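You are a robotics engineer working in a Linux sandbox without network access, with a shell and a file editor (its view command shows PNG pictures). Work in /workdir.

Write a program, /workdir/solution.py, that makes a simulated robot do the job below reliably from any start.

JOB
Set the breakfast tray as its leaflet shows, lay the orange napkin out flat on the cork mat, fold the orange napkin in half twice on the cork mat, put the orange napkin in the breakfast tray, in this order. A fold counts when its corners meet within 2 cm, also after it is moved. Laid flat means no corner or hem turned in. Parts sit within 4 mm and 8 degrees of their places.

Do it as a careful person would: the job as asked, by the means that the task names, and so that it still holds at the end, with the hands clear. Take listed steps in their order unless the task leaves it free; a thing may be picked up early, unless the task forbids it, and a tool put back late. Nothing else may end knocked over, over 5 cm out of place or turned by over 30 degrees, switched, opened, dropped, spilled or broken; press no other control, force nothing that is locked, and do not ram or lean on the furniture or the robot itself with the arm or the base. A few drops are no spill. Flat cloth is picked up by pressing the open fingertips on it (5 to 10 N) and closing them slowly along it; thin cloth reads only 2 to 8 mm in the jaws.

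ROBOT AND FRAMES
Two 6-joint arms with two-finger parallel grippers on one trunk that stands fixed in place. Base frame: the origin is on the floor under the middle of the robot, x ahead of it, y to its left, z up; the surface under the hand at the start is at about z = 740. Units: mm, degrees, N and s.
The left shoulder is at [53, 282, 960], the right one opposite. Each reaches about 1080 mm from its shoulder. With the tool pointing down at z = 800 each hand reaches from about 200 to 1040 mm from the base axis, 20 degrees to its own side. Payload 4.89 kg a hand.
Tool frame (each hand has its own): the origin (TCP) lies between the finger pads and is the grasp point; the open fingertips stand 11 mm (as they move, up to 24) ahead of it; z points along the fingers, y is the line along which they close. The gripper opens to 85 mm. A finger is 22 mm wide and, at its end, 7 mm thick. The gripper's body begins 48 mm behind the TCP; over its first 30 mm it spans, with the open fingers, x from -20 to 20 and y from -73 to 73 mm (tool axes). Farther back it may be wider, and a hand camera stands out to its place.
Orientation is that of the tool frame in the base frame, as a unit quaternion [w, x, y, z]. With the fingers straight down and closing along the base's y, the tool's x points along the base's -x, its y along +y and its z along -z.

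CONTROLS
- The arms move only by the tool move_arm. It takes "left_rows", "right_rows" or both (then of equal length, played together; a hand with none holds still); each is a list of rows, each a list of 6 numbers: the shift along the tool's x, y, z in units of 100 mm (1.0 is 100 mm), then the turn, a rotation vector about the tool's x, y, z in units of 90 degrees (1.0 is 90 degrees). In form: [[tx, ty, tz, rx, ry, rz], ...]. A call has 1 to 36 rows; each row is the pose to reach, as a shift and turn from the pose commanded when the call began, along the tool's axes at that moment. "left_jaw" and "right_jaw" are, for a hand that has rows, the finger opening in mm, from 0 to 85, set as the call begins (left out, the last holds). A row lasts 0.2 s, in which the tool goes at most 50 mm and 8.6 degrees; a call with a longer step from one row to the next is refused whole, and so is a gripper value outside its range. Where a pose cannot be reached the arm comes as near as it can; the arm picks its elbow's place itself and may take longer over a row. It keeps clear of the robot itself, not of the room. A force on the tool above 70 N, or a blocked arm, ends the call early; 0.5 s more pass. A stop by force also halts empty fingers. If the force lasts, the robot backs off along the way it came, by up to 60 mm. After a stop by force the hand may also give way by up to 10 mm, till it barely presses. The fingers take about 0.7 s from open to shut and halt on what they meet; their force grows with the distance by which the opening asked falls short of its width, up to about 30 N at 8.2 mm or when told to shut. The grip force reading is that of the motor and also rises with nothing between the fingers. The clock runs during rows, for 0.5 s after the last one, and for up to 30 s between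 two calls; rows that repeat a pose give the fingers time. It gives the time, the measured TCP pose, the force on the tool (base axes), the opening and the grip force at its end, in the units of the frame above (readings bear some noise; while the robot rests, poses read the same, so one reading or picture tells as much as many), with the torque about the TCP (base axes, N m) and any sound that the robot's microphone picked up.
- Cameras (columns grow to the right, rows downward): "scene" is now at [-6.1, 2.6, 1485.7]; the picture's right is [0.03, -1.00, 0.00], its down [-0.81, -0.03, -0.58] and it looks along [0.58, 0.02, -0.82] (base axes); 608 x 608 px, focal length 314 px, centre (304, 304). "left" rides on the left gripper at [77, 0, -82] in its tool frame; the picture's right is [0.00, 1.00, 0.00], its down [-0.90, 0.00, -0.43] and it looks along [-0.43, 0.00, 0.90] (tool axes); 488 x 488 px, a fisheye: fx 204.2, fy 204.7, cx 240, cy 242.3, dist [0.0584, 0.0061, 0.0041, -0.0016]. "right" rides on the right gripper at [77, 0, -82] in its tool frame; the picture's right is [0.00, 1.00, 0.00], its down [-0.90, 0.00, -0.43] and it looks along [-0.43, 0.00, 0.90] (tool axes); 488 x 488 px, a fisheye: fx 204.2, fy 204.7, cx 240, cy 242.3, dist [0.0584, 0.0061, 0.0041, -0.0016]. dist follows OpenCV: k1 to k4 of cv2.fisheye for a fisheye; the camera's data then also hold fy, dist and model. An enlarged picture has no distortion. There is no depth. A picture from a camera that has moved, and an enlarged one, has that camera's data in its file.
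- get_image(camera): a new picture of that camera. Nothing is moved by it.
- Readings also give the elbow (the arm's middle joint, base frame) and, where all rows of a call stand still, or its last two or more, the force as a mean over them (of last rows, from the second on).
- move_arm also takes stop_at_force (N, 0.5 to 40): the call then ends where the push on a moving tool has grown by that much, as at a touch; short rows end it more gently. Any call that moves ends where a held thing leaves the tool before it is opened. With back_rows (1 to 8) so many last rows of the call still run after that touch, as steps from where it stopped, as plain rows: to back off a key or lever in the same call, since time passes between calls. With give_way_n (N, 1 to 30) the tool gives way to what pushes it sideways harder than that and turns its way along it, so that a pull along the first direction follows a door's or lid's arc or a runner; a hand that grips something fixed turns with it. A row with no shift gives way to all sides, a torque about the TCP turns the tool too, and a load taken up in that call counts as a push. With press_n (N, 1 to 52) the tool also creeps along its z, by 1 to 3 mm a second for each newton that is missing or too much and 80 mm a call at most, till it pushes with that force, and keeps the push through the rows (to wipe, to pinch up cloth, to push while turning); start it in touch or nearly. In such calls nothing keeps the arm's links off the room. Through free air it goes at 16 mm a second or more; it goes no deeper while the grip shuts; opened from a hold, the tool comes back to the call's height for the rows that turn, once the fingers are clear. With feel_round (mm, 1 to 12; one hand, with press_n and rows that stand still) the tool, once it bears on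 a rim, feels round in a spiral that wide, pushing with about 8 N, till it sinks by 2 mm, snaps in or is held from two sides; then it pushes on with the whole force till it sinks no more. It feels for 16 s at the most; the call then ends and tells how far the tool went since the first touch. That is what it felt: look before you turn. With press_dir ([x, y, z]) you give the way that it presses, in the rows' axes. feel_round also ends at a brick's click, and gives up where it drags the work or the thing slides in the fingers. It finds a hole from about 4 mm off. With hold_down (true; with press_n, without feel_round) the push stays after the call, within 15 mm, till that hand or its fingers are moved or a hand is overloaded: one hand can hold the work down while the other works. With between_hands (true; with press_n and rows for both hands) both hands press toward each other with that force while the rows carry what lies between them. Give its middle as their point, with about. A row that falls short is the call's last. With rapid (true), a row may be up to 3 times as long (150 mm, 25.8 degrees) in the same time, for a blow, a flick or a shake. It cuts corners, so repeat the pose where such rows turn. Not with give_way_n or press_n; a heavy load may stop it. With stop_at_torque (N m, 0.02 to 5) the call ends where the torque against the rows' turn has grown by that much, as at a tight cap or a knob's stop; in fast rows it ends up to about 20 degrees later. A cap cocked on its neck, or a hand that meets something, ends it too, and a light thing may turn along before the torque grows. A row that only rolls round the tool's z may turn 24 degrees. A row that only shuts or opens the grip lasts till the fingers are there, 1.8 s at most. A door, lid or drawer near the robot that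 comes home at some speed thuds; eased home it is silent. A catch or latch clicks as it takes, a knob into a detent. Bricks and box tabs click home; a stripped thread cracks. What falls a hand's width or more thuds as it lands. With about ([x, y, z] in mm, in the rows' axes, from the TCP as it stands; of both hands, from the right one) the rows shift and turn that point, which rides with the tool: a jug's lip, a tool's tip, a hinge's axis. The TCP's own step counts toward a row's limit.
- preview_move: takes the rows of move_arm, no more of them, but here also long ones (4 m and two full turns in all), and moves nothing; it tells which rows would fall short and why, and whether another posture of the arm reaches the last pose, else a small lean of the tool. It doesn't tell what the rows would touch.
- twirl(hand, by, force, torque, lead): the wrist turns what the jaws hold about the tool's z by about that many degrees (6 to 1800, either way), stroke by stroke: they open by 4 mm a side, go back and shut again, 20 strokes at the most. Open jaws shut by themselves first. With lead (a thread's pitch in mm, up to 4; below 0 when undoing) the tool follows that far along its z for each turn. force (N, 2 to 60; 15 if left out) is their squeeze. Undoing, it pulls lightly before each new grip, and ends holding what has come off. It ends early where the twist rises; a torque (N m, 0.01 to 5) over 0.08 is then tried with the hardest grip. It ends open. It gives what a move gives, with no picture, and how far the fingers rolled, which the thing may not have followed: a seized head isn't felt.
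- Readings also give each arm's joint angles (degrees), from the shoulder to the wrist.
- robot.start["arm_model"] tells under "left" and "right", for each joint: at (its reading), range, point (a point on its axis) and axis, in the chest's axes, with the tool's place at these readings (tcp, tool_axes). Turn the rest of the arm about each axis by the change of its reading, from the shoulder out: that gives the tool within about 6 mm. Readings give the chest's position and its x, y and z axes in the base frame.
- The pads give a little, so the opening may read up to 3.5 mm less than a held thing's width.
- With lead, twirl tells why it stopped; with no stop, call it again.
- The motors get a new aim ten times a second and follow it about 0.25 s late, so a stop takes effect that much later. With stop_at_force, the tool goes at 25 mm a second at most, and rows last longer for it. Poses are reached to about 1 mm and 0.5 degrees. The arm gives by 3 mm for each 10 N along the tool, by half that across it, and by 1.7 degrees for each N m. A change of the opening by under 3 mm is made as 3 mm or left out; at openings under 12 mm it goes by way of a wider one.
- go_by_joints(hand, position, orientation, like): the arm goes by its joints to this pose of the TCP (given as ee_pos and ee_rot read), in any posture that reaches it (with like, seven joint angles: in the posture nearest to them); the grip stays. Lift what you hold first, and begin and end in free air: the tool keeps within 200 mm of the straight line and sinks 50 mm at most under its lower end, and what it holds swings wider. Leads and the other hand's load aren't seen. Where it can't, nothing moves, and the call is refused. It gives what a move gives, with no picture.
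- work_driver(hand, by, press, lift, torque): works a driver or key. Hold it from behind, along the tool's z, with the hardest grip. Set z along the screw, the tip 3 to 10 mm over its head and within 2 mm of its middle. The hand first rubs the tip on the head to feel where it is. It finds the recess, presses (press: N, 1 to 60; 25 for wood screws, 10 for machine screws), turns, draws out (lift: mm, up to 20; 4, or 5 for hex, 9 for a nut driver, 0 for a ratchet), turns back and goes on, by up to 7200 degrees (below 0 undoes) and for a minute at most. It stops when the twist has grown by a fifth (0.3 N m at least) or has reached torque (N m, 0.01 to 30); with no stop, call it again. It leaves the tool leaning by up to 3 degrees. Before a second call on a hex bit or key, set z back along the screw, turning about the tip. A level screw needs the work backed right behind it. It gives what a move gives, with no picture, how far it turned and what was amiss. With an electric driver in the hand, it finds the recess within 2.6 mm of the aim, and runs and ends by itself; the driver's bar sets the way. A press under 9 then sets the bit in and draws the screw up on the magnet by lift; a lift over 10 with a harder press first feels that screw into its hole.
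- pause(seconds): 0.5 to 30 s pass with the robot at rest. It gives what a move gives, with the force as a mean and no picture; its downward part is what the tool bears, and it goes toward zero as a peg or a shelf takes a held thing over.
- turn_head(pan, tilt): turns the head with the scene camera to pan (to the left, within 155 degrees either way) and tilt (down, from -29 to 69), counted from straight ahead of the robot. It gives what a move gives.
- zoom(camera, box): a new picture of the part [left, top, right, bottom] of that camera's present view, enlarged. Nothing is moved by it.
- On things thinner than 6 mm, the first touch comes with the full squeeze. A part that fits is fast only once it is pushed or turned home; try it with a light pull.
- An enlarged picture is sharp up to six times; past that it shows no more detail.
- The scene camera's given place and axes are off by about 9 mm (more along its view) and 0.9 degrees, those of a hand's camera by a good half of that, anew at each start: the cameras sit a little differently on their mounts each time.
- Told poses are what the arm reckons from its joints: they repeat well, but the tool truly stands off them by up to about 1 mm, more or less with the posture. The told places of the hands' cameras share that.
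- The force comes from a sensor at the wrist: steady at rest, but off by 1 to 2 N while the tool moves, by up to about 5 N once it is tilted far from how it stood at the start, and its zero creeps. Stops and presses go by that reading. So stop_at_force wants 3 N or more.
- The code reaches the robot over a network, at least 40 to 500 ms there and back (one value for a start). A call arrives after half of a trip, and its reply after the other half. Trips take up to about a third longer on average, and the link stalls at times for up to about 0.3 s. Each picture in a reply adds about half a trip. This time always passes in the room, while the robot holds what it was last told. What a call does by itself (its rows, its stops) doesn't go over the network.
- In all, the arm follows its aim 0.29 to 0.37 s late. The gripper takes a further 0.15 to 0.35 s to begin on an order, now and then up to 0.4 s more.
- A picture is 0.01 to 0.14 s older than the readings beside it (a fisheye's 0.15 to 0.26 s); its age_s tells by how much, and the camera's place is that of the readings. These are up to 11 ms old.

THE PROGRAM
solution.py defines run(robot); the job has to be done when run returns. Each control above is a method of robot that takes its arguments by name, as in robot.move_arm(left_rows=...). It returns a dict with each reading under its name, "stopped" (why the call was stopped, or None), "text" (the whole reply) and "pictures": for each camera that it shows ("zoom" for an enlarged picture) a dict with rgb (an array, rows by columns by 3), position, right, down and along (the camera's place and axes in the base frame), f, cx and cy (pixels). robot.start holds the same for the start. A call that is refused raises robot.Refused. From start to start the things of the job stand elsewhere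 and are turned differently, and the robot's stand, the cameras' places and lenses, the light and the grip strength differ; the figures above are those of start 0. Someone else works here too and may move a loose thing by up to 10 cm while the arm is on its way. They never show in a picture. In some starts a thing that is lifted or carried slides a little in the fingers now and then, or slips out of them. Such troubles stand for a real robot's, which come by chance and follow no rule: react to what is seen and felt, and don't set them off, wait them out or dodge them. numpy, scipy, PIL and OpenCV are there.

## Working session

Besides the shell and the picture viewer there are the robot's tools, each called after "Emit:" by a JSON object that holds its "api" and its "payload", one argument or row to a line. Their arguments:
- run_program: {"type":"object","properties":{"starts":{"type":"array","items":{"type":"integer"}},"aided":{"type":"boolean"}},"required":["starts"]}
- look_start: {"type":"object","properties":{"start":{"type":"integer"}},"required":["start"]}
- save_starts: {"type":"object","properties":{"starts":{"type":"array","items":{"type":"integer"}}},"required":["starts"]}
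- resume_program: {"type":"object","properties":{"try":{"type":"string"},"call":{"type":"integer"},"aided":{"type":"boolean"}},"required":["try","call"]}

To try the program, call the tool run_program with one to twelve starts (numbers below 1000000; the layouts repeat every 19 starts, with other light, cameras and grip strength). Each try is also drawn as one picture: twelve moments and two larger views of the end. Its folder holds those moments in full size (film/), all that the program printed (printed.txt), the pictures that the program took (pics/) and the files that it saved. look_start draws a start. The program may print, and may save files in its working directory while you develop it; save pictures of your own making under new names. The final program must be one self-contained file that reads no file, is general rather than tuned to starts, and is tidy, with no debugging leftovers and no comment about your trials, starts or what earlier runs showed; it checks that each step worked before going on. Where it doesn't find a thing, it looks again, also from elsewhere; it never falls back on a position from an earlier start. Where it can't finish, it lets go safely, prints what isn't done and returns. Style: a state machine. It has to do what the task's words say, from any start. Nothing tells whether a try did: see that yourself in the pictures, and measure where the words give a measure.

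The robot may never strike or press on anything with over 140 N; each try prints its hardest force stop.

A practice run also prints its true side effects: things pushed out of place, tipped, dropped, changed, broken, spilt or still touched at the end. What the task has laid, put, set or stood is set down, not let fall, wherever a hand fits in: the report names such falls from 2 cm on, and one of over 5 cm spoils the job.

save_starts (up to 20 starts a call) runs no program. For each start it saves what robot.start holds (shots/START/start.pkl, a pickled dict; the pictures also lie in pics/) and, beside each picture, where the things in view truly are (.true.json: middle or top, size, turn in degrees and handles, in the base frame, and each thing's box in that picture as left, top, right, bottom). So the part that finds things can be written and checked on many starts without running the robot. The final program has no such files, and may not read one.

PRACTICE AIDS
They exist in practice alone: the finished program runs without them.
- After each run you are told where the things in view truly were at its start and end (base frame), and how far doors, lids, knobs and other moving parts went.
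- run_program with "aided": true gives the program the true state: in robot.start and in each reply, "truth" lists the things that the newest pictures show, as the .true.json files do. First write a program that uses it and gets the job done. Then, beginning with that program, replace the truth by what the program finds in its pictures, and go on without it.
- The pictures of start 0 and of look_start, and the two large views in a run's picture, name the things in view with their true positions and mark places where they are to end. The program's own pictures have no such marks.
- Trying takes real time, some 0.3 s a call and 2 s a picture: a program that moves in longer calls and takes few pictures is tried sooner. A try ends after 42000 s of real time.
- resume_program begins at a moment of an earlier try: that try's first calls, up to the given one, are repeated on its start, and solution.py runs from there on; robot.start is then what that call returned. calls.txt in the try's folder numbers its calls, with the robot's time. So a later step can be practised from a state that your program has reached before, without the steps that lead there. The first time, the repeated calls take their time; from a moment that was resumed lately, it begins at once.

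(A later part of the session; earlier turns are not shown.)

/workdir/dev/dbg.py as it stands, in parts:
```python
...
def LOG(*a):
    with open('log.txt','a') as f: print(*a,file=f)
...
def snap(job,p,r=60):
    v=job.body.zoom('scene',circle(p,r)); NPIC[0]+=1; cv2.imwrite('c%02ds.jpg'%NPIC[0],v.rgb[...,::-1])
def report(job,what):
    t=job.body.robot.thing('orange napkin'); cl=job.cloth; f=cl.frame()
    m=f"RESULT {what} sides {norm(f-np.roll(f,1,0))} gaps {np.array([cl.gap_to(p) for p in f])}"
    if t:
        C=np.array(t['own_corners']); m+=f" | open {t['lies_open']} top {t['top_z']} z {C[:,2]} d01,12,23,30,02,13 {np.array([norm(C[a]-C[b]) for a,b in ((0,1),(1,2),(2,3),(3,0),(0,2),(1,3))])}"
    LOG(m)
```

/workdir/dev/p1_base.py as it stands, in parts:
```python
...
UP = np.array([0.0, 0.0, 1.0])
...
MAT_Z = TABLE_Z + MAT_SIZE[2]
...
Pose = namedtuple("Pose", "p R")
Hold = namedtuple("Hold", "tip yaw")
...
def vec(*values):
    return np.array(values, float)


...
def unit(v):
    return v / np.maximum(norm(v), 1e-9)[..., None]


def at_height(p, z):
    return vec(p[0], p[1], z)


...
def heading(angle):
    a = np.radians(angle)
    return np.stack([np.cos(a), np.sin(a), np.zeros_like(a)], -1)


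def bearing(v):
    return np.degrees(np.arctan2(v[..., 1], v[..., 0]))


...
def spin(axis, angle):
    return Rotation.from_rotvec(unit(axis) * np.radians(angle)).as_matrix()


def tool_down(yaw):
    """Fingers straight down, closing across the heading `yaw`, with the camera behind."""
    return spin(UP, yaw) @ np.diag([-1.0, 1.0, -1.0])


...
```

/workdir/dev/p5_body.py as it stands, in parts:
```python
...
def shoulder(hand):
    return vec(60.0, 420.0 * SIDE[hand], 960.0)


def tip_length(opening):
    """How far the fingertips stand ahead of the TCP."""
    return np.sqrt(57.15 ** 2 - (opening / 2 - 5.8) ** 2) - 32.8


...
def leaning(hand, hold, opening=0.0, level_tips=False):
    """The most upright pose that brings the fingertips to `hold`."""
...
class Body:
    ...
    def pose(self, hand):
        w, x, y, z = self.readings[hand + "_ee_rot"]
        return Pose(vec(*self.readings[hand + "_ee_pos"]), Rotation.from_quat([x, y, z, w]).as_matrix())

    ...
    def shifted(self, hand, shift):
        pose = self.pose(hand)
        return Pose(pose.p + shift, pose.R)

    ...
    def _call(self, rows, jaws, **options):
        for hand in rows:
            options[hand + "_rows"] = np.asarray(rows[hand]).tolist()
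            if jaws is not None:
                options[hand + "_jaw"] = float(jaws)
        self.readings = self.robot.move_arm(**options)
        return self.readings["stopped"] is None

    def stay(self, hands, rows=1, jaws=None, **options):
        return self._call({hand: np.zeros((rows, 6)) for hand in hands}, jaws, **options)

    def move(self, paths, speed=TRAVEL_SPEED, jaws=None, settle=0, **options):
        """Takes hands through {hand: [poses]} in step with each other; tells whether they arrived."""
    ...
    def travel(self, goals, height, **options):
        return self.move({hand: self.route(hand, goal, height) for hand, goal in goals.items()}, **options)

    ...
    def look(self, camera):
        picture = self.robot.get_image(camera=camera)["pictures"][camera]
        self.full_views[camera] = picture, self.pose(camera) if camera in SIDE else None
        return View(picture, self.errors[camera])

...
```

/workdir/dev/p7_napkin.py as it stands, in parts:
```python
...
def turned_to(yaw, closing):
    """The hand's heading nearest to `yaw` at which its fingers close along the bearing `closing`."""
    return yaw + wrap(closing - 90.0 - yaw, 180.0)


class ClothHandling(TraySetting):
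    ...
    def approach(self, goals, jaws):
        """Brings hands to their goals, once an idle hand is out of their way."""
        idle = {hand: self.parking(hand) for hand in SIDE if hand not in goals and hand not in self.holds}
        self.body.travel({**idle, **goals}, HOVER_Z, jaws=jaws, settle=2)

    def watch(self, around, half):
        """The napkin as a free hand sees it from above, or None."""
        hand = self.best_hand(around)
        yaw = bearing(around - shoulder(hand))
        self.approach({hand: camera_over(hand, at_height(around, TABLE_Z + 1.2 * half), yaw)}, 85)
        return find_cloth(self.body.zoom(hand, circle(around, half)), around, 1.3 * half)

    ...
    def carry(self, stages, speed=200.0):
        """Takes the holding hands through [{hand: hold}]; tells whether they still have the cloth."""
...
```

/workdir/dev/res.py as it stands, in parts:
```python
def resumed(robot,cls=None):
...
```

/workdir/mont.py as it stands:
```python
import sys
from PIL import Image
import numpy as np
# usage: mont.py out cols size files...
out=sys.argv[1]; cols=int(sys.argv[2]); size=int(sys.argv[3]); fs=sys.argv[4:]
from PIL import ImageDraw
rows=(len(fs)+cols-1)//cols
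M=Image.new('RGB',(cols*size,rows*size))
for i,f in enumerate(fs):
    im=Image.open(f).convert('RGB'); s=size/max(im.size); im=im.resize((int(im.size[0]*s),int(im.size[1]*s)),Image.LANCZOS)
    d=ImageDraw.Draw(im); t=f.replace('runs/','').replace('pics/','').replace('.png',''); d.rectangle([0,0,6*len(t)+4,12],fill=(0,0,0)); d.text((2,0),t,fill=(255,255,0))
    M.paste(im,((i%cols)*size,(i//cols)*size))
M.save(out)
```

```bash
cd /workdir; cat dev/p2_see.py; cat runs/013_start0/log.txt | cut -c1-260; cat sm.py
```

```text
# ----------------------------------------------------- colours and outlines

class Colours:
    """A picture's colours, with the cast of its grey surfaces taken out."""

    def __init__(self, rgb):
        image = cv2.GaussianBlur(np.float32(rgb), (0, 0), 0.8)
        high, low = image.max(-1), image.min(-1)
        grey = image[(high - low < 0.22 * high) & (high > 60) & (high < 245)]
        if len(grey) > 2000:
            image /= np.median(grey / grey.mean(1, keepdims=True), axis=0)
        self.hue, self.saturation, self.value = cv2.split(cv2.cvtColor(image, cv2.COLOR_RGB2HSV))
        self.image, self.light, self.warmth = image, image.mean(-1), image[..., 0] - image[..., 2]

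    def mask(self, low_hue, high_hue, saturation):
        in_range = (self.hue - low_hue) % 360 < high_hue - low_hue
        return np.uint8(in_range & (self.saturation > saturation) & (self.value > 25))


def disc(radius):
    return cv2.getStructuringElement(cv2.MORPH_ELLIPSE, (2 * int(radius) + 1,) * 2)


def outlines(mask):
    found, _ = cv2.findContours(mask, cv2.RETR_EXTERNAL, cv2.CHAIN_APPROX_NONE)
    return sorted(found, key=cv2.contourArea, reverse=True)


def match_edges(view, image, vertices, reach, spacing=3.0):
    """Finds where `image` falls off within `reach` of a convex body's outline, its shaded foot left out.

    Gives the outline points as weights on the vertices, their outward normals,
    the matching pixels, and the share of the outline that was matched.
    """
    pixels = view.project(vertices)
    hull = cv2.convexHull(np.float32(pixels), returnPoints=False).ravel()
    weights, normals = [], []
    for a, b in zip(hull, np.roll(hull, -1)):
        side = pixels[b] - pixels[a]
        count = int(np.clip(norm(side) / spacing, 1, 120))
        part = np.zeros((count, len(vertices)))
        part[:, b] = (np.arange(count) + 0.5) / count
        part[:, a] = 1 - part[:, b]
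        normal = unit(vec(side[1], -side[0]))
        weights.append(part)
        normals.append(np.tile(normal * np.sign(normal @ (pixels[a] - pixels.mean(0))), (count, 1)))
    weights, normals = np.vstack(weights), np.vstack(normals)
    start = view.project(weights @ vertices)
    reach = max(1.5, reach * view.pixels_per_mm(vertices[:, 2].max()))
    steps = np.arange(-reach - 1, reach + 1.1, 0.5)
    fall = -np.gradient(sample(image, start[:, None] + steps[:, None] * normals[:, None]), axis=1)
    best = np.argmax(fall[:, 1:-1], axis=1) + 1
    before, peak, after = (fall[np.arange(len(best)), best + k] for k in (-1, 0, 1))
    offset = steps[best] + 0.25 * (after - before) / np.maximum(2 * peak - before - after, 1e-6)
    found = start + offset[:, None] * normals
    heights = weights @ vertices[:, 2]
    clear = (heights > vertices[:, 2].max() - 4) | (heights > TABLE_Z + 20)
    good = clear & (peak > 1.5) & (peak >= np.maximum(before, after)) & view.holds(found, 4)
    return weights[good], normals[good], found[good], good.sum() / max(clear.sum(), 1)


def fit_outlines(model, start, spread, reaches):
    """Fits parameters so that the bodies of model(x) = [(view, image, vertices)] meet their edges.

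    `spread` is how far each parameter is expected to stray from `start`.
    Gives the parameters and, for each body, the share of its outline that was seen.
    """
    x = start
    for reach in reaches:
        matches = [match_edges(*body, reach) for body in model(x)]

        def residuals(y):
            gaps = [np.sum((view.project(weights @ vertices) - pixels) * normals, 1)
                    for (view, _, vertices), (weights, normals, pixels, _) in zip(model(y), matches)]
            gaps = np.concatenate(gaps)
            soft = max(0.5, reach / 2)
            return np.r_[gaps / (1 + (gaps / soft) ** 2) ** 0.4, 2.0 * (y - start) / spread]

        x = least_squares(residuals, x, x_scale=spread, max_nfev=12).x
    return x, [match_edges(*body, 0.7)[3] for body in model(x)]


# ------------------------------------------------------------ mat and tray

def find_slab(view, size, around, facing):
    """The wood- or cork-coloured rectangle of this size that the view shows, or None."""
    plan = Plan(at_height(around, TABLE_Z + size[2] / 2), 800, 3.0)
    mask = view.sample(Colours(view.rgb).mask(20, 50, 0.3), plan.points)
    mask = cv2.morphologyEx(cv2.morphologyEx(mask, cv2.MORPH_CLOSE, disc(1)), cv2.MORPH_OPEN, disc(11))
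    best, least = None, 0.2
    for outline in outlines(mask):
        cell, sides, angle = cv2.minAreaRect(outline)
        if cv2.contourArea(outline) < 0.7 * sides[0] * sides[1]:
            continue
        yaw = facing + wrap(angle - facing, 90.0)
        if abs(wrap(yaw - angle, 180.0)) > 45:
            sides = sides[::-1]
        misfit = np.abs(np.log(vec(*sides) * plan.step / size[:2])).max()
        if misfit < least:
            best, least = Slab(size, *plan.point(cell)[:2], yaw), misfit
    return best


def refine_slab(view, slab, reaches=(12, 4, 1.5)):
    """The slab fitted to its edges in the view, and the share of them that was seen."""
    warmth = Colours(view.rgb).warmth
    place, seen = fit_outlines(lambda x: [(view, warmth, Slab(slab.size, *x).vertices())],
                               slab.place, vec(30, 30, 8), reaches)
    return Slab(slab.size, *place), seen[0]


def calibrate(pictures, mat, tray):
    """Fits the cameras' mounting errors and both slabs to pictures [(camera, picture)].

    Gives the errors by camera, the mat, the tray, and how much of the worse seen outline was matched.
    """
    cameras = sorted({camera for camera, _ in pictures})
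    warmths = [Colours(picture["rgb"]).warmth for _, picture in pictures]

    def unpack(x):
        return dict(zip(cameras, x[6:].reshape(-1, 6))), Slab(MAT_SIZE, *x[:3]), Slab(TRAY_SIZE, *x[3:6])

    def model(x):
        errors, *slabs = unpack(x)
        views = [View(picture, errors[camera]) for camera, picture in pictures]
        return [(view, warmth, slab.vertices()) for view, warmth in zip(views, warmths) for slab in slabs]

    start = np.r_[mat.place, tray.place, np.zeros(6 * len(cameras))]
    spread = np.r_[(30, 30, 5) * 2, (5, 5, 7, 0.6, 0.6, 0.6) * len(cameras)]
    x, seen = fit_outlines(model, start, spread, (22, 14, 7, 3, 1.5, 1))
    return (*unpack(x), min(max(seen[0::2]), max(seen[1::2])))


  [1 0s r104] get_image camera=left PIC1
     nap [[887, -9, 753], [895, 278, 749], [599, 276, 744], [604, -11, 744]] 0.98 753.0
  [2 0s r105] zoom camera=left PIC2
    -> cloth 1 area 1.002 [([606.0, -9.0], 94), ([602.0, 275.0], 88), ([896.0, 280.0], 93), ([888.0, -13.0], 98)]
STATE fold_once
  [3 150.5s r115] move_arm r_rows=22 r_jaw=40.0 l_rows=22 l_jaw=40.0 | l [746.7, 271.7, 876.0] o40.3 g0.0 F[-0.6, -0.3, 0.0] | r [744.5, -6.5, 875.8] o40.3 g0.1 F[0.0, 0.7, 0.2]
  [4 152.1s r120] move_arm r_rows=4 l_rows=4 | l [746.9, 270.5, 771.0] o40.3 g0.0 F[0.1, 0.3, -0.5] | r [744.1, -5.6, 770.2] o40.3 g0.1 F[0.1, 0.2, 0.7]
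  [5 153.6s r126] move_arm press_n=7.0 r_rows=3 l_rows=3 | l [747.2, 270.7, 766.7] o40.7 g1.7 F[-2.4, 0.9, 9.3] | r [744.4, -5.8, 766.7] o40.3 g1.5 F[1.0, 0.2, 7.4]
  [6 160.3s r176] move_arm press_n=7.0 r_rows=5 r_jaw=0.0 l_rows=5 l_jaw=0.0 | l [747.1, 270.9, 768.3] o2.3 g5.0 F[1.7, 1.0, 7.0] | r [745.1, -5.6, 768.7] o4.0 g4.6 F[1.0, 0.0, 6.9]
     nap [[875, -8, 754], [877, 280, 749], [616, 282, 744], [618, -11, 744]] 0.89 758.0
  [7 161.3s r185] move_arm r_rows=1 r_jaw=0.0 l_rows=1 l_jaw=0.0 | l [747.1, 270.9, 768.3] o2.3 g5.0 F[1.6, 1.1, 6.9] | r [745.1, -5.6, 768.7] o4.0 g4.0 F[1.0, 0.3, 7.2]
  [8 163.4s r202] move_arm r_rows=3 l_rows=3 | l [747.1, 270.8, 815.6] o2.3 g4.2 F[-0.6, -0.2, -1.0] | r [742.5, -5.3, 815.8] o2.1 g29.5 F[-0.3, 0.4, 0.3]
     nap [[855, -11, 753], [864, 276, 749], [627, 281, 744], [624, -8, 744]] 0.8 805.0
  [9 169.0s r251] move_arm r_rows=23 l_rows=23 | l [866.2, 176.2, 791.6] o2.3 g4.3 F[-0.4, 0.5, -0.2] | r [670.6, -20.6, 791.3] o2.1 g29.7 F[0.1, 0.6, 0.7]
     nap [[584, 55, 744], [784, 267, 745], [779, 274, 751], [574, 66, 744]] 0.48 781.0
  [10 170.5s r262] move_arm r_rows=3 l_rows=3 | l [881.8, 161.1, 772.8] o2.3 g4.1 F[-0.3, 0.0, -0.6] | r [685.2, -34.0, 773.0] o2.1 g30.0 F[-0.6, 0.7, 1.0]
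     nap [[592, 49, 744], [794, 259, 745], [794, 264, 751], [586, 57, 745]] 0.49 763.0
  [11 172.2s r272] move_arm l_rows=1 l_jaw=52.0 r_rows=1 r_jaw=52.0 | l [881.8, 161.2, 772.9] o52.1 g0.0 F[-0.2, -0.1, -0.6] | r [685.0, -33.9, 772.3] o52.7 g0.0 F[0.2, 0.6, 0.1]
  [12 173.8s r275] move_arm l_rows=4 r_rows=4 | l [882.2, 161.3, 849.6] o52.1 g0.1 F[-0.2, 0.5, -0.9] | r [685.0, -34.0, 850.2] o52.7 g0.1 F[0.4, 0.3, 0.1]
  [13 178.3s r281] move_arm r_rows=18 r_jaw=85.0 l_rows=18 l_jaw=85.0 | l [812.3, 71.5, 998.5] o84.8 g0.0 F[0.1, -0.1, -1.0] | r [454.8, -581.2, 1120.3] o85.3 g0.1 F[0.2, 1.2, 0.0]
  [14 178.3s r282] zoom camera=left PIC3
    -> cloth 2 area 0.514 [([587.0, 58.0], 98), ([796.0, 265.0], 83), ([899.0, 157.0], 87), ([686.0, -49.0], 81)]
RESULT fold_once sides [292.2 148.7 298.1 147.4] gaps [2.2 7.1 0.8 0.7] | open 0.5 top 757.0 z [744. 745. 751. 745.] d01,12,23,30,02,13 [291.4   7.8 293.5  10.  295.1 289.9]
STATE fold_twice
  [15 186.0s r293] move_arm r_rows=22 r_jaw=40.0 l_rows=22 l_jaw=40.0 | l [697.6, 150.8, 885.9] o40.3 g0.0 F[0.2, -0.5, 0.2] | r [772.6, 32.6, 892.0] o40.3 g0.0 F[0.3, 0.6, 0.5]
  [16 187.8s r295] move_arm r_rows=5 l_rows=5 | l [692.8, 155.2, 875.6] o40.3 g0.0 F[0.3, 0.4, -0.4] | r [788.9, 61.4, 875.6] o40.3 g0.0 F[-0.2, 0.4, 0.2]
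  [17 189.5s r299] move_arm r_rows=4 l_rows=4 | l [693.0, 155.3, 770.6] o40.3 g0.0 F[0.0, 0.3, -0.4] | r [788.5, 61.2, 770.7] o40.3 g0.0 F[0.5, 0.5, 0.3]
     nap [[592, 49, 744], [794, 259, 745], [794, 263, 751], [586, 57, 745]] 0.51 755.0
  [18 190.9s r308] move_arm press_n=7.0 r_rows=3 l_rows=3 | l [693.3, 155.4, 767.1] o40.7 g1.1 F[-2.1, 1.3, 9.5] | r [788.9, 61.1, 767.1] o40.7 g0.7 F[-0.8, -0.6, 8.7]
     nap [[592, 49, 744], [794, 259, 745], [794, 263, 751], [586, 57, 744]] 0.51 755.0
  [19 193.4s r329] move_arm press_n=7.0 r_rows=5 r_jaw=0.0 l_rows=5 l_jaw=0.0 | l [694.1, 155.0, 768.8] o2.1 g29.6 F[0.5, -1.3, 6.5] | r [788.7, 61.1, 769.1] o6.3 g30.1 F[-0.8, -0.5, 7.3]
     nap [[596, 53, 744], [797, 253, 745], [782, 252, 750], [599, 71, 744]] 0.46 774.0
  [20 194.9s r344] move_arm r_rows=3 l_rows=3 | l [691.5, 155.8, 815.0] o2.1 g30.0 F[0.2, -0.8, -1.2] | r [787.8, 61.5, 815.4] o1.7 g30.2 F[-0.3, 1.3, -0.8]
     nap [[606, 56, 744], [791, 245, 745], [765, 245, 744], [607, 76, 745]] 0.45 804.0
  [21 200.6s r397] move_arm r_rows=23 l_rows=23 | l [756.2, 139.1, 791.7] o2.1 g29.3 F[0.3, -0.3, -0.2] | r [720.7, 9.9, 791.8] o1.7 g29.9 F[0.5, 0.5, 0.2]
     nap [[607, 42, 752], [635, 110, 744], [641, 180, 744], [640, 177, 745]] 0.27 781.0
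  [22 202.1s r416] move_arm r_rows=3 l_rows=3 | l [775.5, 133.8, 772.7] o2.1 g29.9 F[-0.5, -0.7, -0.5] | r [739.4, 4.6, 773.6] o1.7 g29.6 F[-0.3, 0.8, 3.2]
     nap [[614, 32, 755], [637, 101, 744], [651, 172, 744], [651, 165, 745]] 0.29 774.0
  [23 203.7s r432] move_arm l_rows=1 l_jaw=52.0 r_rows=1 r_jaw=52.0 | l [775.5, 134.0, 772.5] o52.5 g0.1 F[-0.2, -0.1, -0.6] | r [739.7, 4.4, 772.2] o51.7 g0.0 F[0.7, 0.1, 0.9]
     nap [[611, 33, 751], [637, 101, 744], [653, 174, 744], [653, 167, 745]] 0.28 777.0
  [24 205.4s r442] move_arm l_rows=4 r_rows=4 | l [775.6, 134.0, 849.6] o52.5 g0.0 F[0.3, 0.0, -0.8] | r [739.6, 4.3, 849.8] o51.7 g0.0 F[0.5, 0.5, -0.1]
  [25 210.2s r452] move_arm r_rows=20 r_jaw=85.0 l_rows=20 l_jaw=85.0 | l [771.3, 48.7, 913.1] o85.3 g0.0 F[0.2, 0.3, -0.4] | r [456.3, -581.0, 1121.5] o85.3 g0.1 F[0.5, 0.9, 0.4]
  [26 210.2s r453] zoom camera=left PIC4
    -> cloth 3 area 0.304 [([645.0, -34.0], 124), ([592.0, -4.0], 105), ([593.0, 54.0], 121), ([654.0, 172.0], 93), ([792.0, 130.0], 86)]
RESULT fold_twice sides [104.1 186.6 166.9 225.1] gaps [ 8.1  0.5 25.5 29.3] | open 0.29 top 776.0 z [751. 744. 744. 745.] d01,12,23,30,02,13 [ 73.1  74.7   7.1 140.6 147.3  67.9]
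STATE serve
  [27 216.6s r462] move_arm l_rows=20 l_jaw=40.0 r_rows=20 r_jaw=40.0 | l [457.4, 577.8, 1120.5] o40.3 g0.0 F[0.0, -0.5, -0.8] | r [741.6, 37.3, 875.8] o40.3 g0.1 F[0.2, 0.8, 0.4]
  [28 218.3s r466] move_arm r_rows=4 | r [738.9, 37.6, 769.4] o40.3 g0.3 F[0.2, 0.5, 0.9]
  [29 219.7s r477] move_arm press_n=7.0 r_rows=3 | r [739.1, 37.9, 767.3] o40.7 g0.9 F[-1.3, -0.9, 7.5]
  [30 223.0s r507] move_arm press_n=7.0 r_rows=5 r_jaw=0.0 | r [740.0, 38.0, 770.1] o7.6 g27.4 F[1.1, -0.6, 6.1]
     nap [[614, 31, 754], [637, 101, 745], [658, 170, 744], [660, 165, 745]] 0.26 783.0
  [31 224.5s r520] move_arm r_rows=3 | r [738.2, 38.0, 823.5] o6.7 g25.0 F[0.1, -0.1, -0.3]
     nap [[616, 29, 753], [637, 102, 745], [667, 151, 744], [669, 146, 745]] 0.22 822.0
  [32 226.5s r536] move_arm r_rows=6 | r [738.8, 38.3, 950.8] o6.7 g25.1 F[0.4, 0.8, -0.6]
     nap [[718, 0, 770], [721, 81, 762], [683, 94, 809], [685, 94, 819]] 0.13 949.0
  [33 226.5s r539] get_image camera=scene PIC5
     nap [[716, 2, 771], [722, 85, 762], [683, 94, 810], [685, 95, 819]] 0.13 950.0
  [34 226.5s r543] zoom camera=scene PIC6
     nap [[718, 3, 770], [723, 84, 762], [684, 95, 810], [686, 95, 819]] 0.13 950.0
  [35 234.3s r606] move_arm r_rows=30 | r [788.6, -156.2, 778.6] o2.1 g10.7 F[0.0, 0.1, 2.5]
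     nap [[840, -326, 753], [760, -305, 749], [713, -283, 747], [690, -239, 747]] 0.25 787.0
  [36 236.4s r621] move_arm r_rows=1 r_jaw=52.0 | r [788.9, -156.2, 777.6] o51.7 g0.0 F[0.0, 0.4, -0.2]
     nap [[840, -326, 752], [761, -306, 749], [714, -291, 747], [686, -253, 747]] 0.26 786.0
  [37 238.1s r628] move_arm r_rows=4 | r [788.6, -156.2, 849.9] o51.7 g0.1 F[0.0, 0.3, 0.1]
     nap [[840, -326, 753], [761, -306, 749], [714, -291, 747], [686, -253, 747]] 0.26 785.0
  [38 241.8s r633] move_arm l_rows=14 l_jaw=85.0 r_rows=14 r_jaw=85.0 | l [458.9, 579.8, 1119.9] o85.3 g0.1 F[-0.4, -0.2, -1.0] | r [861.9, -201.0, 920.5] o85.3 g0.1 F[-0.6, 0.7, -0.2]
  [39 241.8s r634] get_image camera=right PIC7
  [40 241.8s r636] zoom camera=right PIC8
    -> cloth 5 area 0.272 [([759.0, -306.0], 117), ([714.0, -290.0], 115), ([684.0, -248.0], 129), ([886.0, -295.0], 102), ([838.0, -332.0], 111)]
RESULT serve sides [ 63.1 226.5 190.2 199.9] gaps [ 0.4 50.7 21.8  7.1] | open 0.26 top 785.0 z [753. 749. 747. 747.] d01,12,23,30,02,13 [ 81.6  49.4  47.2 170.5 130.9  91.9]
import sys,glob,re
# compact story of each try: states, pinch readings, openness
for d in sorted(glob.glob('runs/%s_*'%sys.argv[1]),key=lambda d:int(re.findall(r'start(\d+)',d)[0])):
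    o=[]; op=''; last=''
    for l in open(d+'/log.txt'):
        if l.startswith('STATE'): o.append((op and '(%s)'%op)+' '+l.split()[1]); op=''
        elif 'jaw=0.0' in l: o.append('['+','.join(re.findall(r' o([\d.]+)',l))+']')
        elif l.startswith('     nap'): op=l.split()[-2]
        elif 'TEXT' in l and ('left the' in l or 'reach' in l or 'short' in l or 'stopped' in l.lower()): o.append('!'+('L' if 'left the' in l else 'R' if 'reach' in l else 'S'))
        elif 'Error' in l or 'Stuck' in l: o.append(l.strip()[:80])
        if l.startswith('  ['): last=l.split(']')[0]
    print(d[5:],last,''.join(o).replace('inspect_napkin','INS').replace('take_','').replace('draw_out','draw'))
```

```bash
cd /workdir; ls runs/013_start0 runs/013_start0/film runs/013_start0/pics; tail -45 runs/013_start0/calls.txt | cut -c1-120; python3 mont.py pics/m.png 3 480 runs/013_start0/c0*.jpg
```

```text
runs/013_start0:
c01w.jpg
c02w.jpg
c03w.jpg
c04s.jpg
c05w.jpg
cal.pkl
calls.txt
film
film.png
log.txt
pics
printed.txt
solution.py

runs/013_start0/film:
00_123s.png
01_131s.png
02_142s.png
03_151s.png
04_160s.png
05_169s.png
06_188s.png
07_201s.png
08_217s.png
09_227s.png
10_242s.png
11_243s.png

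runs/013_start0/pics:
087_zoom.json
087_zoom.png
088_left.json
088_left.png
089_zoom.json
089_zoom.png
105_zoom.json
105_zoom.png
119_zoom.json
119_zoom.png
127_scene.json
127_scene.png
128_zoom.json
128_zoom.png
134_right.json
134_right.png
135_zoom.json
135_zoom.png
57 133.3 s move_arm
58 136.3 s move_arm
59 142.4 s move_arm
60 142.6 s get_image
61 143.0 s zoom
62 143.4 s get_image
63 143.8 s zoom
64 150.5 s move_arm
65 152.1 s move_arm
66 153.6 s move_arm
67 160.3 s move_arm
68 161.3 s move_arm
69 163.4 s move_arm
70 169.0 s move_arm
71 170.5 s move_arm
72 172.2 s move_arm
73 173.8 s move_arm
74 178.3 s move_arm
75 178.6 s zoom
76 186.0 s move_arm
77 187.8 s move_arm
78 189.5 s move_arm
79 190.9 s move_arm
80 193.4 s move_arm
81 194.9 s move_arm
82 200.6 s move_arm
83 202.1 s move_arm
84 203.7 s move_arm
85 205.4 s move_arm
86 210.2 s move_arm
87 210.6 s zoom
88 216.6 s move_arm
89 218.3 s move_arm
90 219.7 s move_arm
91 223.0 s move_arm
92 224.5 s move_arm
93 226.5 s move_arm
94 226.8 s get_image
95 227.2 s zoom
96 234.3 s move_arm
97 236.4 s move_arm
98 238.1 s move_arm
99 241.8 s move_arm
100 242.0 s get_image
101 242.5 s zoom
```

View /workdir/pics/m.png

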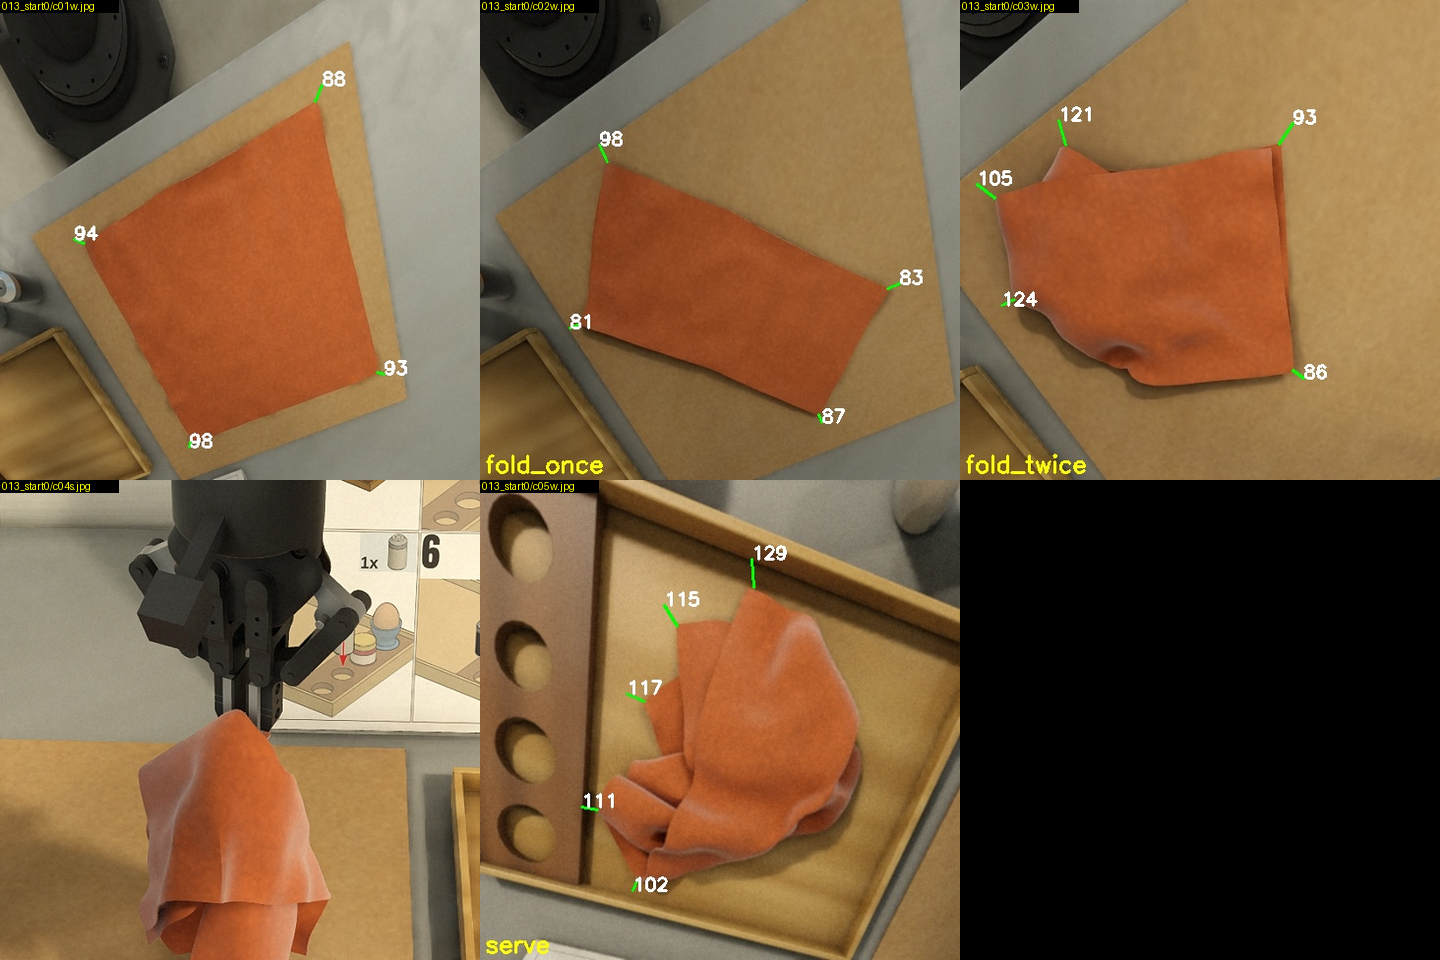

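```bash
cd /workdir
cat > dev/e7.py <<'E'
def run(robot):
    spy,job=resumed(robot); b=job.body
    b.look('left')
    M=vec(690,157,MAT_Z); inward=-44.
    for F,op,inset in ((11,40,7),(20,40,7),(35,40,7)):
        LOG('TEST',F,op,inset)
        R=tool_down(inward); tip=M+inset*heading(inward)
        b.travel({'left':Pose(tip+(tip_length(op)+6)*UP,R)},800,jaws=op)
        b.stay(['left'],4,press_n=F)
        b.stay(['left'],5,jaws=0,press_n=F)
        snap(job,M,60)
        b.stay(['left'],5,jaws=op,press_n=F)
        b.move({'left':[b.shifted('left',20*UP)]},speed=60)
E
./rs 013_start0 e7.py
```

```text
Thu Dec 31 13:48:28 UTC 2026
```

Emit:
{"api": "resume_program", "payload": {
  "try": "runs/013_start0",
  "call": 75,
  "aided": true
}}

```text
start 0: the program ran to its end; ended at 225 s after 20 calls; force stops 0; side effects: bt napkin is still touched; picture: runs/014_start0/film.png
truly, at the start (base frame, mm): egg cup middle [620.0, -327.0, 763.0], turned -99.0 degrees; boiled egg middle [646.0, -480.0, 767.0], turned 27.0 degrees; salt pot middle [620.0, -168.0, 768.0], turned 9.0 degrees; pepper pot middle [616.0, -104.0, 768.0], turned 99.0 degrees; little jam jar middle [578.0, -243.0, 762.0], turned 9.0 degrees; orange napkin middle [728.0, 420.0, 760.0], its own corners [[690.0, 433.0, 743.0], [741.0, 335.0, 743.0], [768.0, 535.0, 752.0], [696.0, 510.0, 740.0]], 22% lying open; cork mat top [763.0, 125.0, 743.0], turned -90.0 degrees; breakfast tray top [788.0, -220.0, 746.0], turned -90.0 degrees; egg ring middle [606.0, -402.0, 746.0], turned -90.0 degrees; breakfast tray middle [788.0, -260.0, 752.0], turned -90.0 degrees
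truly, at the end (base frame, mm): egg cup middle [620.0, -327.0, 763.0], turned -99.0 degrees; boiled egg middle [646.0, -480.0, 767.0], turned 27.0 degrees; salt pot middle [620.0, -168.0, 768.0], turned 9.0 degrees; pepper pot middle [616.0, -104.0, 768.0], turned 99.0 degrees; little jam jar middle [578.0, -243.0, 762.0], turned 9.0 degrees; orange napkin middle [733.0, 117.0, 746.0], its own corners [[593.0, 57.0, 744.0], [791.0, 258.0, 745.0], [767.0, 270.0, 749.0], [588.0, 92.0, 744.0]], 51% lying open; cork mat top [763.0, 125.0, 743.0], turned -90.0 degrees; breakfast tray top [788.0, -220.0, 746.0], turned -90.0 degrees; egg ring middle [606.0, -402.0, 746.0], turned -90.0 degrees; breakfast tray middle [788.0, -260.0, 752.0], turned -90.0 degrees
```

```bash
cd /workdir; cut -c1-170 runs/014_start0/log.txt
```

```text
  [1 0s r258] get_image camera=left PIC1
     nap [[592, 49, 744], [794, 259, 745], [794, 264, 751], [586, 57, 745]] 0.5 757.0
TEST 11 40 7
  [2 182.3s r266] move_arm l_rows=8 l_jaw=40.0 | l [693.7, 151.7, 771.9] o40.3 g0.1 F[-0.3, 0.0, 0.2]
  [3 184.7s r289] move_arm press_n=11 l_rows=4 | l [695.4, 151.2, 766.9] o40.7 g2.2 F[-1.0, 1.0, 12.7]
     nap [[593, 57, 744], [792, 258, 745], [789, 262, 751], [588, 66, 745]] 0.5 756.0
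  [4 191.4s r368] move_arm press_n=11 l_rows=5 l_jaw=0.0 | l [696.0, 151.1, 769.0] o3.1 g6.0 F[1.9, 1.0, 9.5]
     nap [[593, 57, 744], [791, 258, 745], [770, 260, 748], [592, 85, 744]] 0.5 759.0
  [5 191.4s r373] get_image camera=scene PIC2
  [6 191.4s r380] zoom camera=scene PIC3
  [7 194.4s r407] move_arm press_n=11 l_rows=5 l_jaw=40.0 | l [694.8, 150.9, 767.1] o40.7 g0.9 F[-0.7, 1.6, 10.4]
     nap [[593, 57, 744], [792, 258, 745], [782, 262, 753], [592, 84, 745]] 0.5 758.0
  [8 195.7s r418] move_arm l_rows=2 | l [693.7, 150.9, 782.2] o40.3 g0.0 F[0.0, 0.0, -0.8]
TEST 20 40 7
  [9 197.4s r425] move_arm l_rows=4 l_jaw=40.0 | l [695.4, 151.7, 771.3] o40.3 g0.1 F[0.3, 0.8, 0.1]
  [10 199.1s r445] move_arm press_n=20 l_rows=4 | l [695.6, 152.6, 767.0] o41.6 g4.0 F[-3.6, 2.4, 19.6]
  [11 205.7s r510] move_arm press_n=20 l_rows=5 l_jaw=0.0 | l [697.0, 151.5, 769.0] o8.0 g6.4 F[-0.6, -0.3, 19.9]
     nap [[593, 58, 744], [790, 257, 745], [769, 260, 748], [593, 86, 744]] 0.5 759.0
  [12 205.7s r514] zoom camera=scene PIC4
  [13 208.4s r536] move_arm press_n=20 l_rows=5 l_jaw=40.0 | l [696.9, 151.8, 765.0] o44.1 g5.8 F[-0.1, -0.7, 20.3]
     nap [[593, 58, 744], [790, 257, 745], [772, 261, 748], [593, 85, 745]] 0.5 759.0
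  [14 209.6s r547] move_arm l_rows=2 | l [694.9, 152.2, 775.0] o39.9 g0.1 F[0.4, -0.3, -0.7]
     nap [[593, 58, 744], [790, 257, 745], [773, 261, 748], [593, 85, 745]] 0.5 760.0
TEST 35 40 7
  [15 210.6s r556] move_arm l_rows=4 l_jaw=40.0 | l [695.3, 152.5, 800.6] o39.9 g0.1 F[-0.4, 0.5, -1.1]
     TEXT stopped in row 3 (left hand): the held thing left the tool; the commanded pose is now the measured one
  [16 212.3s r562] move_arm press_n=35 l_rows=4 | l [694.7, 152.4, 776.5] o39.9 g0.0 F[0.0, -0.4, 0.1]
  [17 216.1s r607] move_arm press_n=35 l_rows=5 l_jaw=0.0 | l [697.0, 151.2, 768.6] o1.7 g30.0 F[-5.1, 0.1, 34.2]
     nap [[593, 57, 744], [790, 258, 744], [763, 269, 747], [592, 99, 744]] 0.5 759.0
  [18 216.1s r613] zoom camera=scene PIC5
  [19 223.2s r688] move_arm press_n=35 l_rows=5 l_jaw=40.0 | l [696.4, 151.9, 758.4] o46.8 g6.0 F[0.9, -1.0, 12.5]
     nap [[593, 57, 744], [790, 258, 744], [763, 270, 747], [591, 98, 744]] 0.51 758.0
  [20 225.1s r708] move_arm l_rows=2 | l [695.3, 152.0, 770.9] o39.9 g0.1 F[0.4, 0.0, -0.9]
     nap [[593, 57, 744], [791, 258, 745], [767, 270, 749], [588, 92, 744]] 0.51 759.0
```

```bash
cd /workdir; python3 mont.py pics/m.png 3 480 runs/014_start0/c0*s.jpg
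```

```text
(no output)
```

View /workdir/pics/m.png

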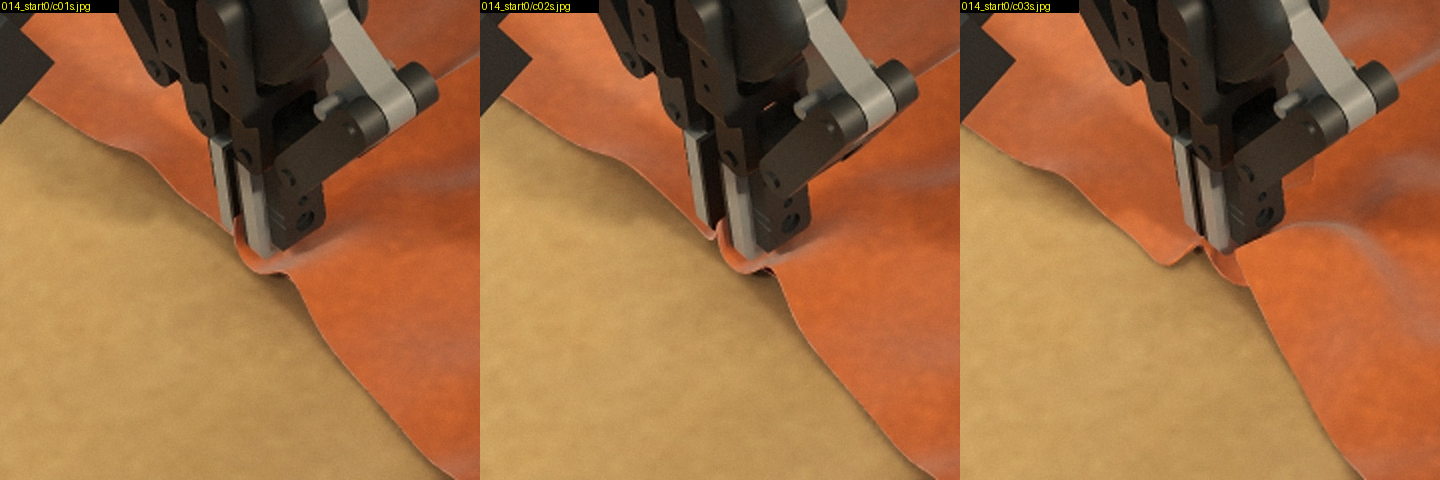

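```bash
cd /workdir
cat > dev/xs.py <<'E'
def sweep(job,hand,edge,inward,op=48,outside=4,F=7,steps=4,tilt=0.,share=1.,lift=50,z=MAT_Z):
    b=job.body; LOG('TEST',hand,op,outside,F,steps,tilt,share)
    yaw=turned_to(bearing(edge-shoulder(hand)),inward)
    R=spin(heading(inward-90),tilt)@tool_down(yaw)
    tip=at_height(edge,z)+(op/2-outside)*heading(inward)
    b.travel({hand:Pose(tip-tip_length(op)*R[:,2]+20*UP,R)},850,jaws=op,settle=1)
    b.move({hand:[Pose(tip-tip_length(op)*R[:,2]+5*UP,R)]},speed=50)
    b.stay([hand],3,press_n=F)
    for k in range(1,steps+1):
        d=(share*op/2/steps*heading(inward))@R/100
        b._call({hand:[np.r_[d*s,0,0,0] for s in (.3,.7,1)]},op*(1-k/steps),press_n=F)
    b.move({hand:[b.shifted(hand,lift*UP+0.4*lift*heading(inward))]},speed=60)
    snap(job,b.pose(hand).p-30*UP,60)
E
cat > dev/e7.py <<'E'
def run(robot):
    spy,job=resumed(robot); b=job.body
    b.look('left')
    sweep(job,'right',vec(589,53,0),1.,op=52,outside=6,steps=1,share=0)
    sweep(job,'left',vec(794,263,0),-89.,op=52,outside=5,steps=4,tilt=1.5)
E
./rs 013_start0 "xs.py e7.py"
```

```text
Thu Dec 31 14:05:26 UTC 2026
```

Emit:
{"api": "resume_program", "payload": {
  "try": "runs/013_start0",
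  "call": 75,
  "aided": true
}}

```text
start 0: the program ran to its end; ended at 209 s after 17 calls; force stops 0; side effects: bt napkin is still touched; picture: runs/015_start0/film.png
truly, at the start (base frame, mm): egg cup middle [620.0, -327.0, 763.0], turned -99.0 degrees; boiled egg middle [646.0, -480.0, 767.0], turned 27.0 degrees; salt pot middle [620.0, -168.0, 768.0], turned 9.0 degrees; pepper pot middle [616.0, -104.0, 768.0], turned 99.0 degrees; little jam jar middle [578.0, -243.0, 762.0], turned 9.0 degrees; orange napkin middle [728.0, 420.0, 760.0], its own corners [[690.0, 433.0, 743.0], [741.0, 335.0, 743.0], [768.0, 535.0, 752.0], [696.0, 510.0, 740.0]], 22% lying open; cork mat top [763.0, 125.0, 743.0], turned -90.0 degrees; breakfast tray top [788.0, -220.0, 746.0], turned -90.0 degrees; egg ring middle [606.0, -402.0, 746.0], turned -90.0 degrees; breakfast tray middle [788.0, -260.0, 752.0], turned -90.0 degrees
truly, at the end (base frame, mm): egg cup middle [620.0, -327.0, 763.0], turned -99.0 degrees; boiled egg middle [646.0, -480.0, 767.0], turned 27.0 degrees; salt pot middle [620.0, -168.0, 768.0], turned 9.0 degrees; pepper pot middle [616.0, -104.0, 768.0], turned 99.0 degrees; little jam jar middle [578.0, -243.0, 762.0], turned 9.0 degrees; orange napkin middle [723.0, 103.0, 758.0], its own corners [[628.0, 51.0, 794.0], [782.0, 195.0, 791.0], [791.0, 196.0, 818.0], [628.0, 57.0, 807.0]], 42% lying open; cork mat top [763.0, 125.0, 743.0], turned -90.0 degrees; breakfast tray top [788.0, -220.0, 746.0], turned -90.0 degrees; breakfast tray middle [788.0, -260.0, 752.0], turned -90.0 degrees; breakfast tray leaflet middle [1066.0, -170.0, 873.0], turned -90.0 degrees
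```

```bash
cd /workdir; cut -c1-150 runs/015_start0/log.txt; python3 mont.py pics/m.png 3 480 runs/015_start0/c0*s.jpg
```

```text
  [1 0s r2] get_image camera=left PIC1
     nap [[592, 49, 744], [794, 259, 745], [794, 264, 751], [586, 57, 745]] 0.5 757.0
TEST right 52 6 7 1 0.0 0
  [2 184.9s r13] move_arm r_rows=22 r_jaw=52.0 | r [609.0, 54.4, 784.1] o52.5 g0.0 F[0.3, 0.7, 0.6]
  [3 186.2s r17] move_arm r_rows=2 | r [609.1, 53.2, 769.3] o52.5 g0.1 F[0.1, 0.9, 0.4]
  [4 187.6s r28] move_arm press_n=7 r_rows=3 | r [609.1, 53.4, 764.7] o52.7 g1.6 F[0.7, -1.0, 7.3]
  [5 190.7s r60] move_arm press_n=7 r_rows=3 r_jaw=0.0 | r [609.9, 53.4, 768.7] o2.1 g29.8 F[1.0, -0.3, 6.8]
     nap [[610, 51, 747], [783, 252, 744], [781, 256, 750], [609, 57, 760]] 0.48 771.0
  [6 192.5s r83] move_arm r_rows=5 | r [628.8, 53.8, 815.7] o2.1 g30.0 F[0.8, 0.1, -0.4]
     nap [[628, 51, 794], [782, 251, 745], [780, 256, 750], [628, 57, 807]] 0.46 818.0
  [7 192.5s r85] get_image camera=scene PIC2
  [8 192.5s r91] zoom camera=scene PIC3
TEST left 52 5 7 4 1.5 1.0
  [9 196.8s r126] move_arm l_rows=10 l_jaw=52.0 | l [792.6, 242.0, 783.6] o52.1 g0.1 F[0.1, 0.4, -0.1]
  [10 198.0s r141] move_arm l_rows=2 | l [794.8, 242.0, 768.3] o52.1 g0.1 F[-0.1, 0.0, -0.1]
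  [11 199.5s r158] move_arm press_n=7 l_rows=3 | l [795.1, 241.6, 764.2] o52.7 g1.8 F[-3.2, 0.3, 10.0]
     nap [[628, 51, 794], [782, 251, 745], [781, 255, 754], [628, 57, 807]] 0.46 818.0
  [12 200.9s r176] move_arm press_n=7 l_rows=3 l_jaw=39.0 | l [795.7, 236.6, 766.2] o39.7 g1.7 F[0.0, 2.8, 7.0]
     nap [[628, 51, 794], [782, 253, 745], [780, 257, 755], [628, 57, 807]] 0.46 818.0
  [13 202.3s r195] move_arm press_n=7 l_rows=3 l_jaw=26.0 | l [795.8, 228.6, 767.5] o26.9 g1.4 F[0.4, 1.1, 8.5]
     nap [[628, 51, 794], [782, 239, 743], [783, 240, 764], [628, 57, 807]] 0.46 818.0
  [14 204.4s r223] move_arm press_n=7 l_rows=3 l_jaw=13.0 | l [795.8, 222.8, 768.3] o12.0 g0.2 F[0.1, 1.7, 8.0]
     nap [[628, 51, 794], [782, 227, 744], [786, 218, 771], [628, 57, 807]] 0.45 818.0
  [15 206.5s r271] move_arm press_n=7 l_rows=3 l_jaw=0.0 | l [796.1, 217.5, 768.7] o2.3 g6.0 F[0.4, 3.4, 7.1]
     nap [[628, 51, 794], [783, 217, 745], [791, 218, 771], [628, 57, 807]] 0.44 818.0
  [16 208.3s r327] move_arm l_rows=5 | l [795.7, 195.7, 815.0] o2.3 g5.6 F[-0.2, 0.4, -0.8]
     nap [[628, 51, 794], [782, 195, 791], [791, 196, 818], [628, 57, 807]] 0.42 818.0
  [17 208.3s r336] zoom camera=scene PIC4
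```

View /workdir/pics/m.png

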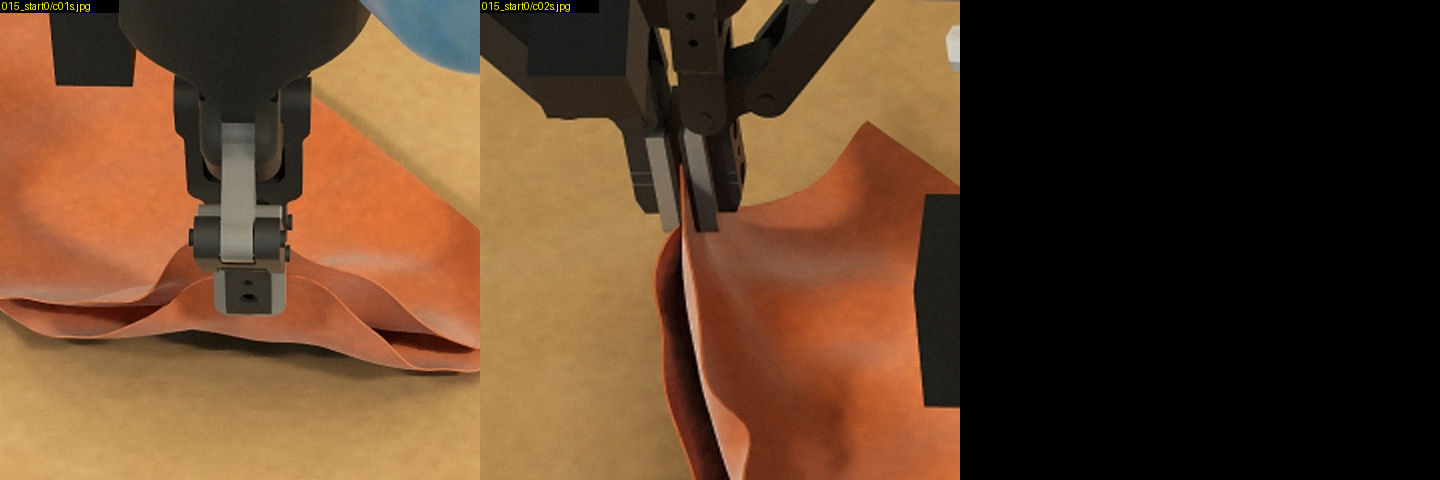

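```bash
cd /workdir
cat > dev/xs.py <<'E'
def sweep(job,edges,op=40,outside=4,F=7,steps=3,tilt=1.5,share=1.,z=MAT_Z):
    """edges {hand:(point,inward,yaw)}"""
    b=job.body; LOG('TEST',op,outside,F,steps,tilt,share)
    yaw={h:turned_to(e[2],e[1]) for h,e in edges.items()}
    R={h:spin(heading(e[1]-90),tilt)@tool_down(yaw[h]) for h,e in edges.items()}
    tip={h:at_height(e[0],z)+(op/2-outside)*heading(e[1]) for h,e in edges.items()}
    P=lambda h,up:Pose(tip[h]-tip_length(op)*R[h][:,2]+up*UP,R[h])
    job.approach({h:P(h,30) for h in edges},op)
    b.move({h:[P(h,5)] for h in edges},speed=70)
    b.stay(edges,3,press_n=F)
    for k in range(1,steps+1):
        b._call({h:[np.r_[(share*op/2/steps*heading(e[1]))@R[h]/100*s,0,0,0] for s in (.3,.7,1)] for h,e in edges.items()},op*(1-k/steps),press_n=F)
    job.holds.update({h:Hold(tip[h]+share*op/2*heading(e[1]),yaw[h]) for h,e in edges.items()})
E
cat > dev/e7.py <<'E'
def run(robot):
    spy,job=resumed(robot); b=job.body
    b.look('left')
    C,E,C2,E2=vec(588,54,MAT_Z),vec(686,-49,MAT_Z),vec(794,262,MAT_Z),vec(899,157,MAT_Z)
    way=45.; a=unit(C-E)
    sweep(job,{'left':(C-13*a,way,-45),'right':(E+13*a,way,135)})
    s0={h:k.tip for h,k in job.holds.items()}; s1={'left':C2-13*a-36*heading(way),'right':E2+13*a-36*heading(way)}
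    st=lambda s,z:{h:Hold(s0[h]+s*(s1[h]-s0[h])+z*UP,job.holds[h].yaw) for h in s0}
    job.carry([st(.08,30)],100); snap(job,(C+E)/2+30*heading(way)+20*UP,100)
    job.carry([st(.35,100),st(.6,105),st(.8,60)],100); snap(job,(C2+E2)/2-60*heading(way),130)
    job.carry([st(.95,20),st(1,6),st(1,6)],80); snap(job,(C2+E2)/2-60*heading(way),130)
    holds=job.holds; job.holds={}
    b.stay(holds,jaws=40)
    P=lambda h,out,z:leaning(h,Hold(at_height(holds[h].tip+out*heading(way),MAT_Z+z+(9 if h=='right' else 0)),holds[h].yaw),40)
    b.move({h:[P(h,0,6),P(h,50,6),P(h,50,60)] for h in holds},speed=50)
    job.cloth=job.watch((C2+E2)/2-70*heading(way),150); report(job,'x')
E
./rs 013_start0 "xs.py e7.py"
```

```text
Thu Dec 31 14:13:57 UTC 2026
```

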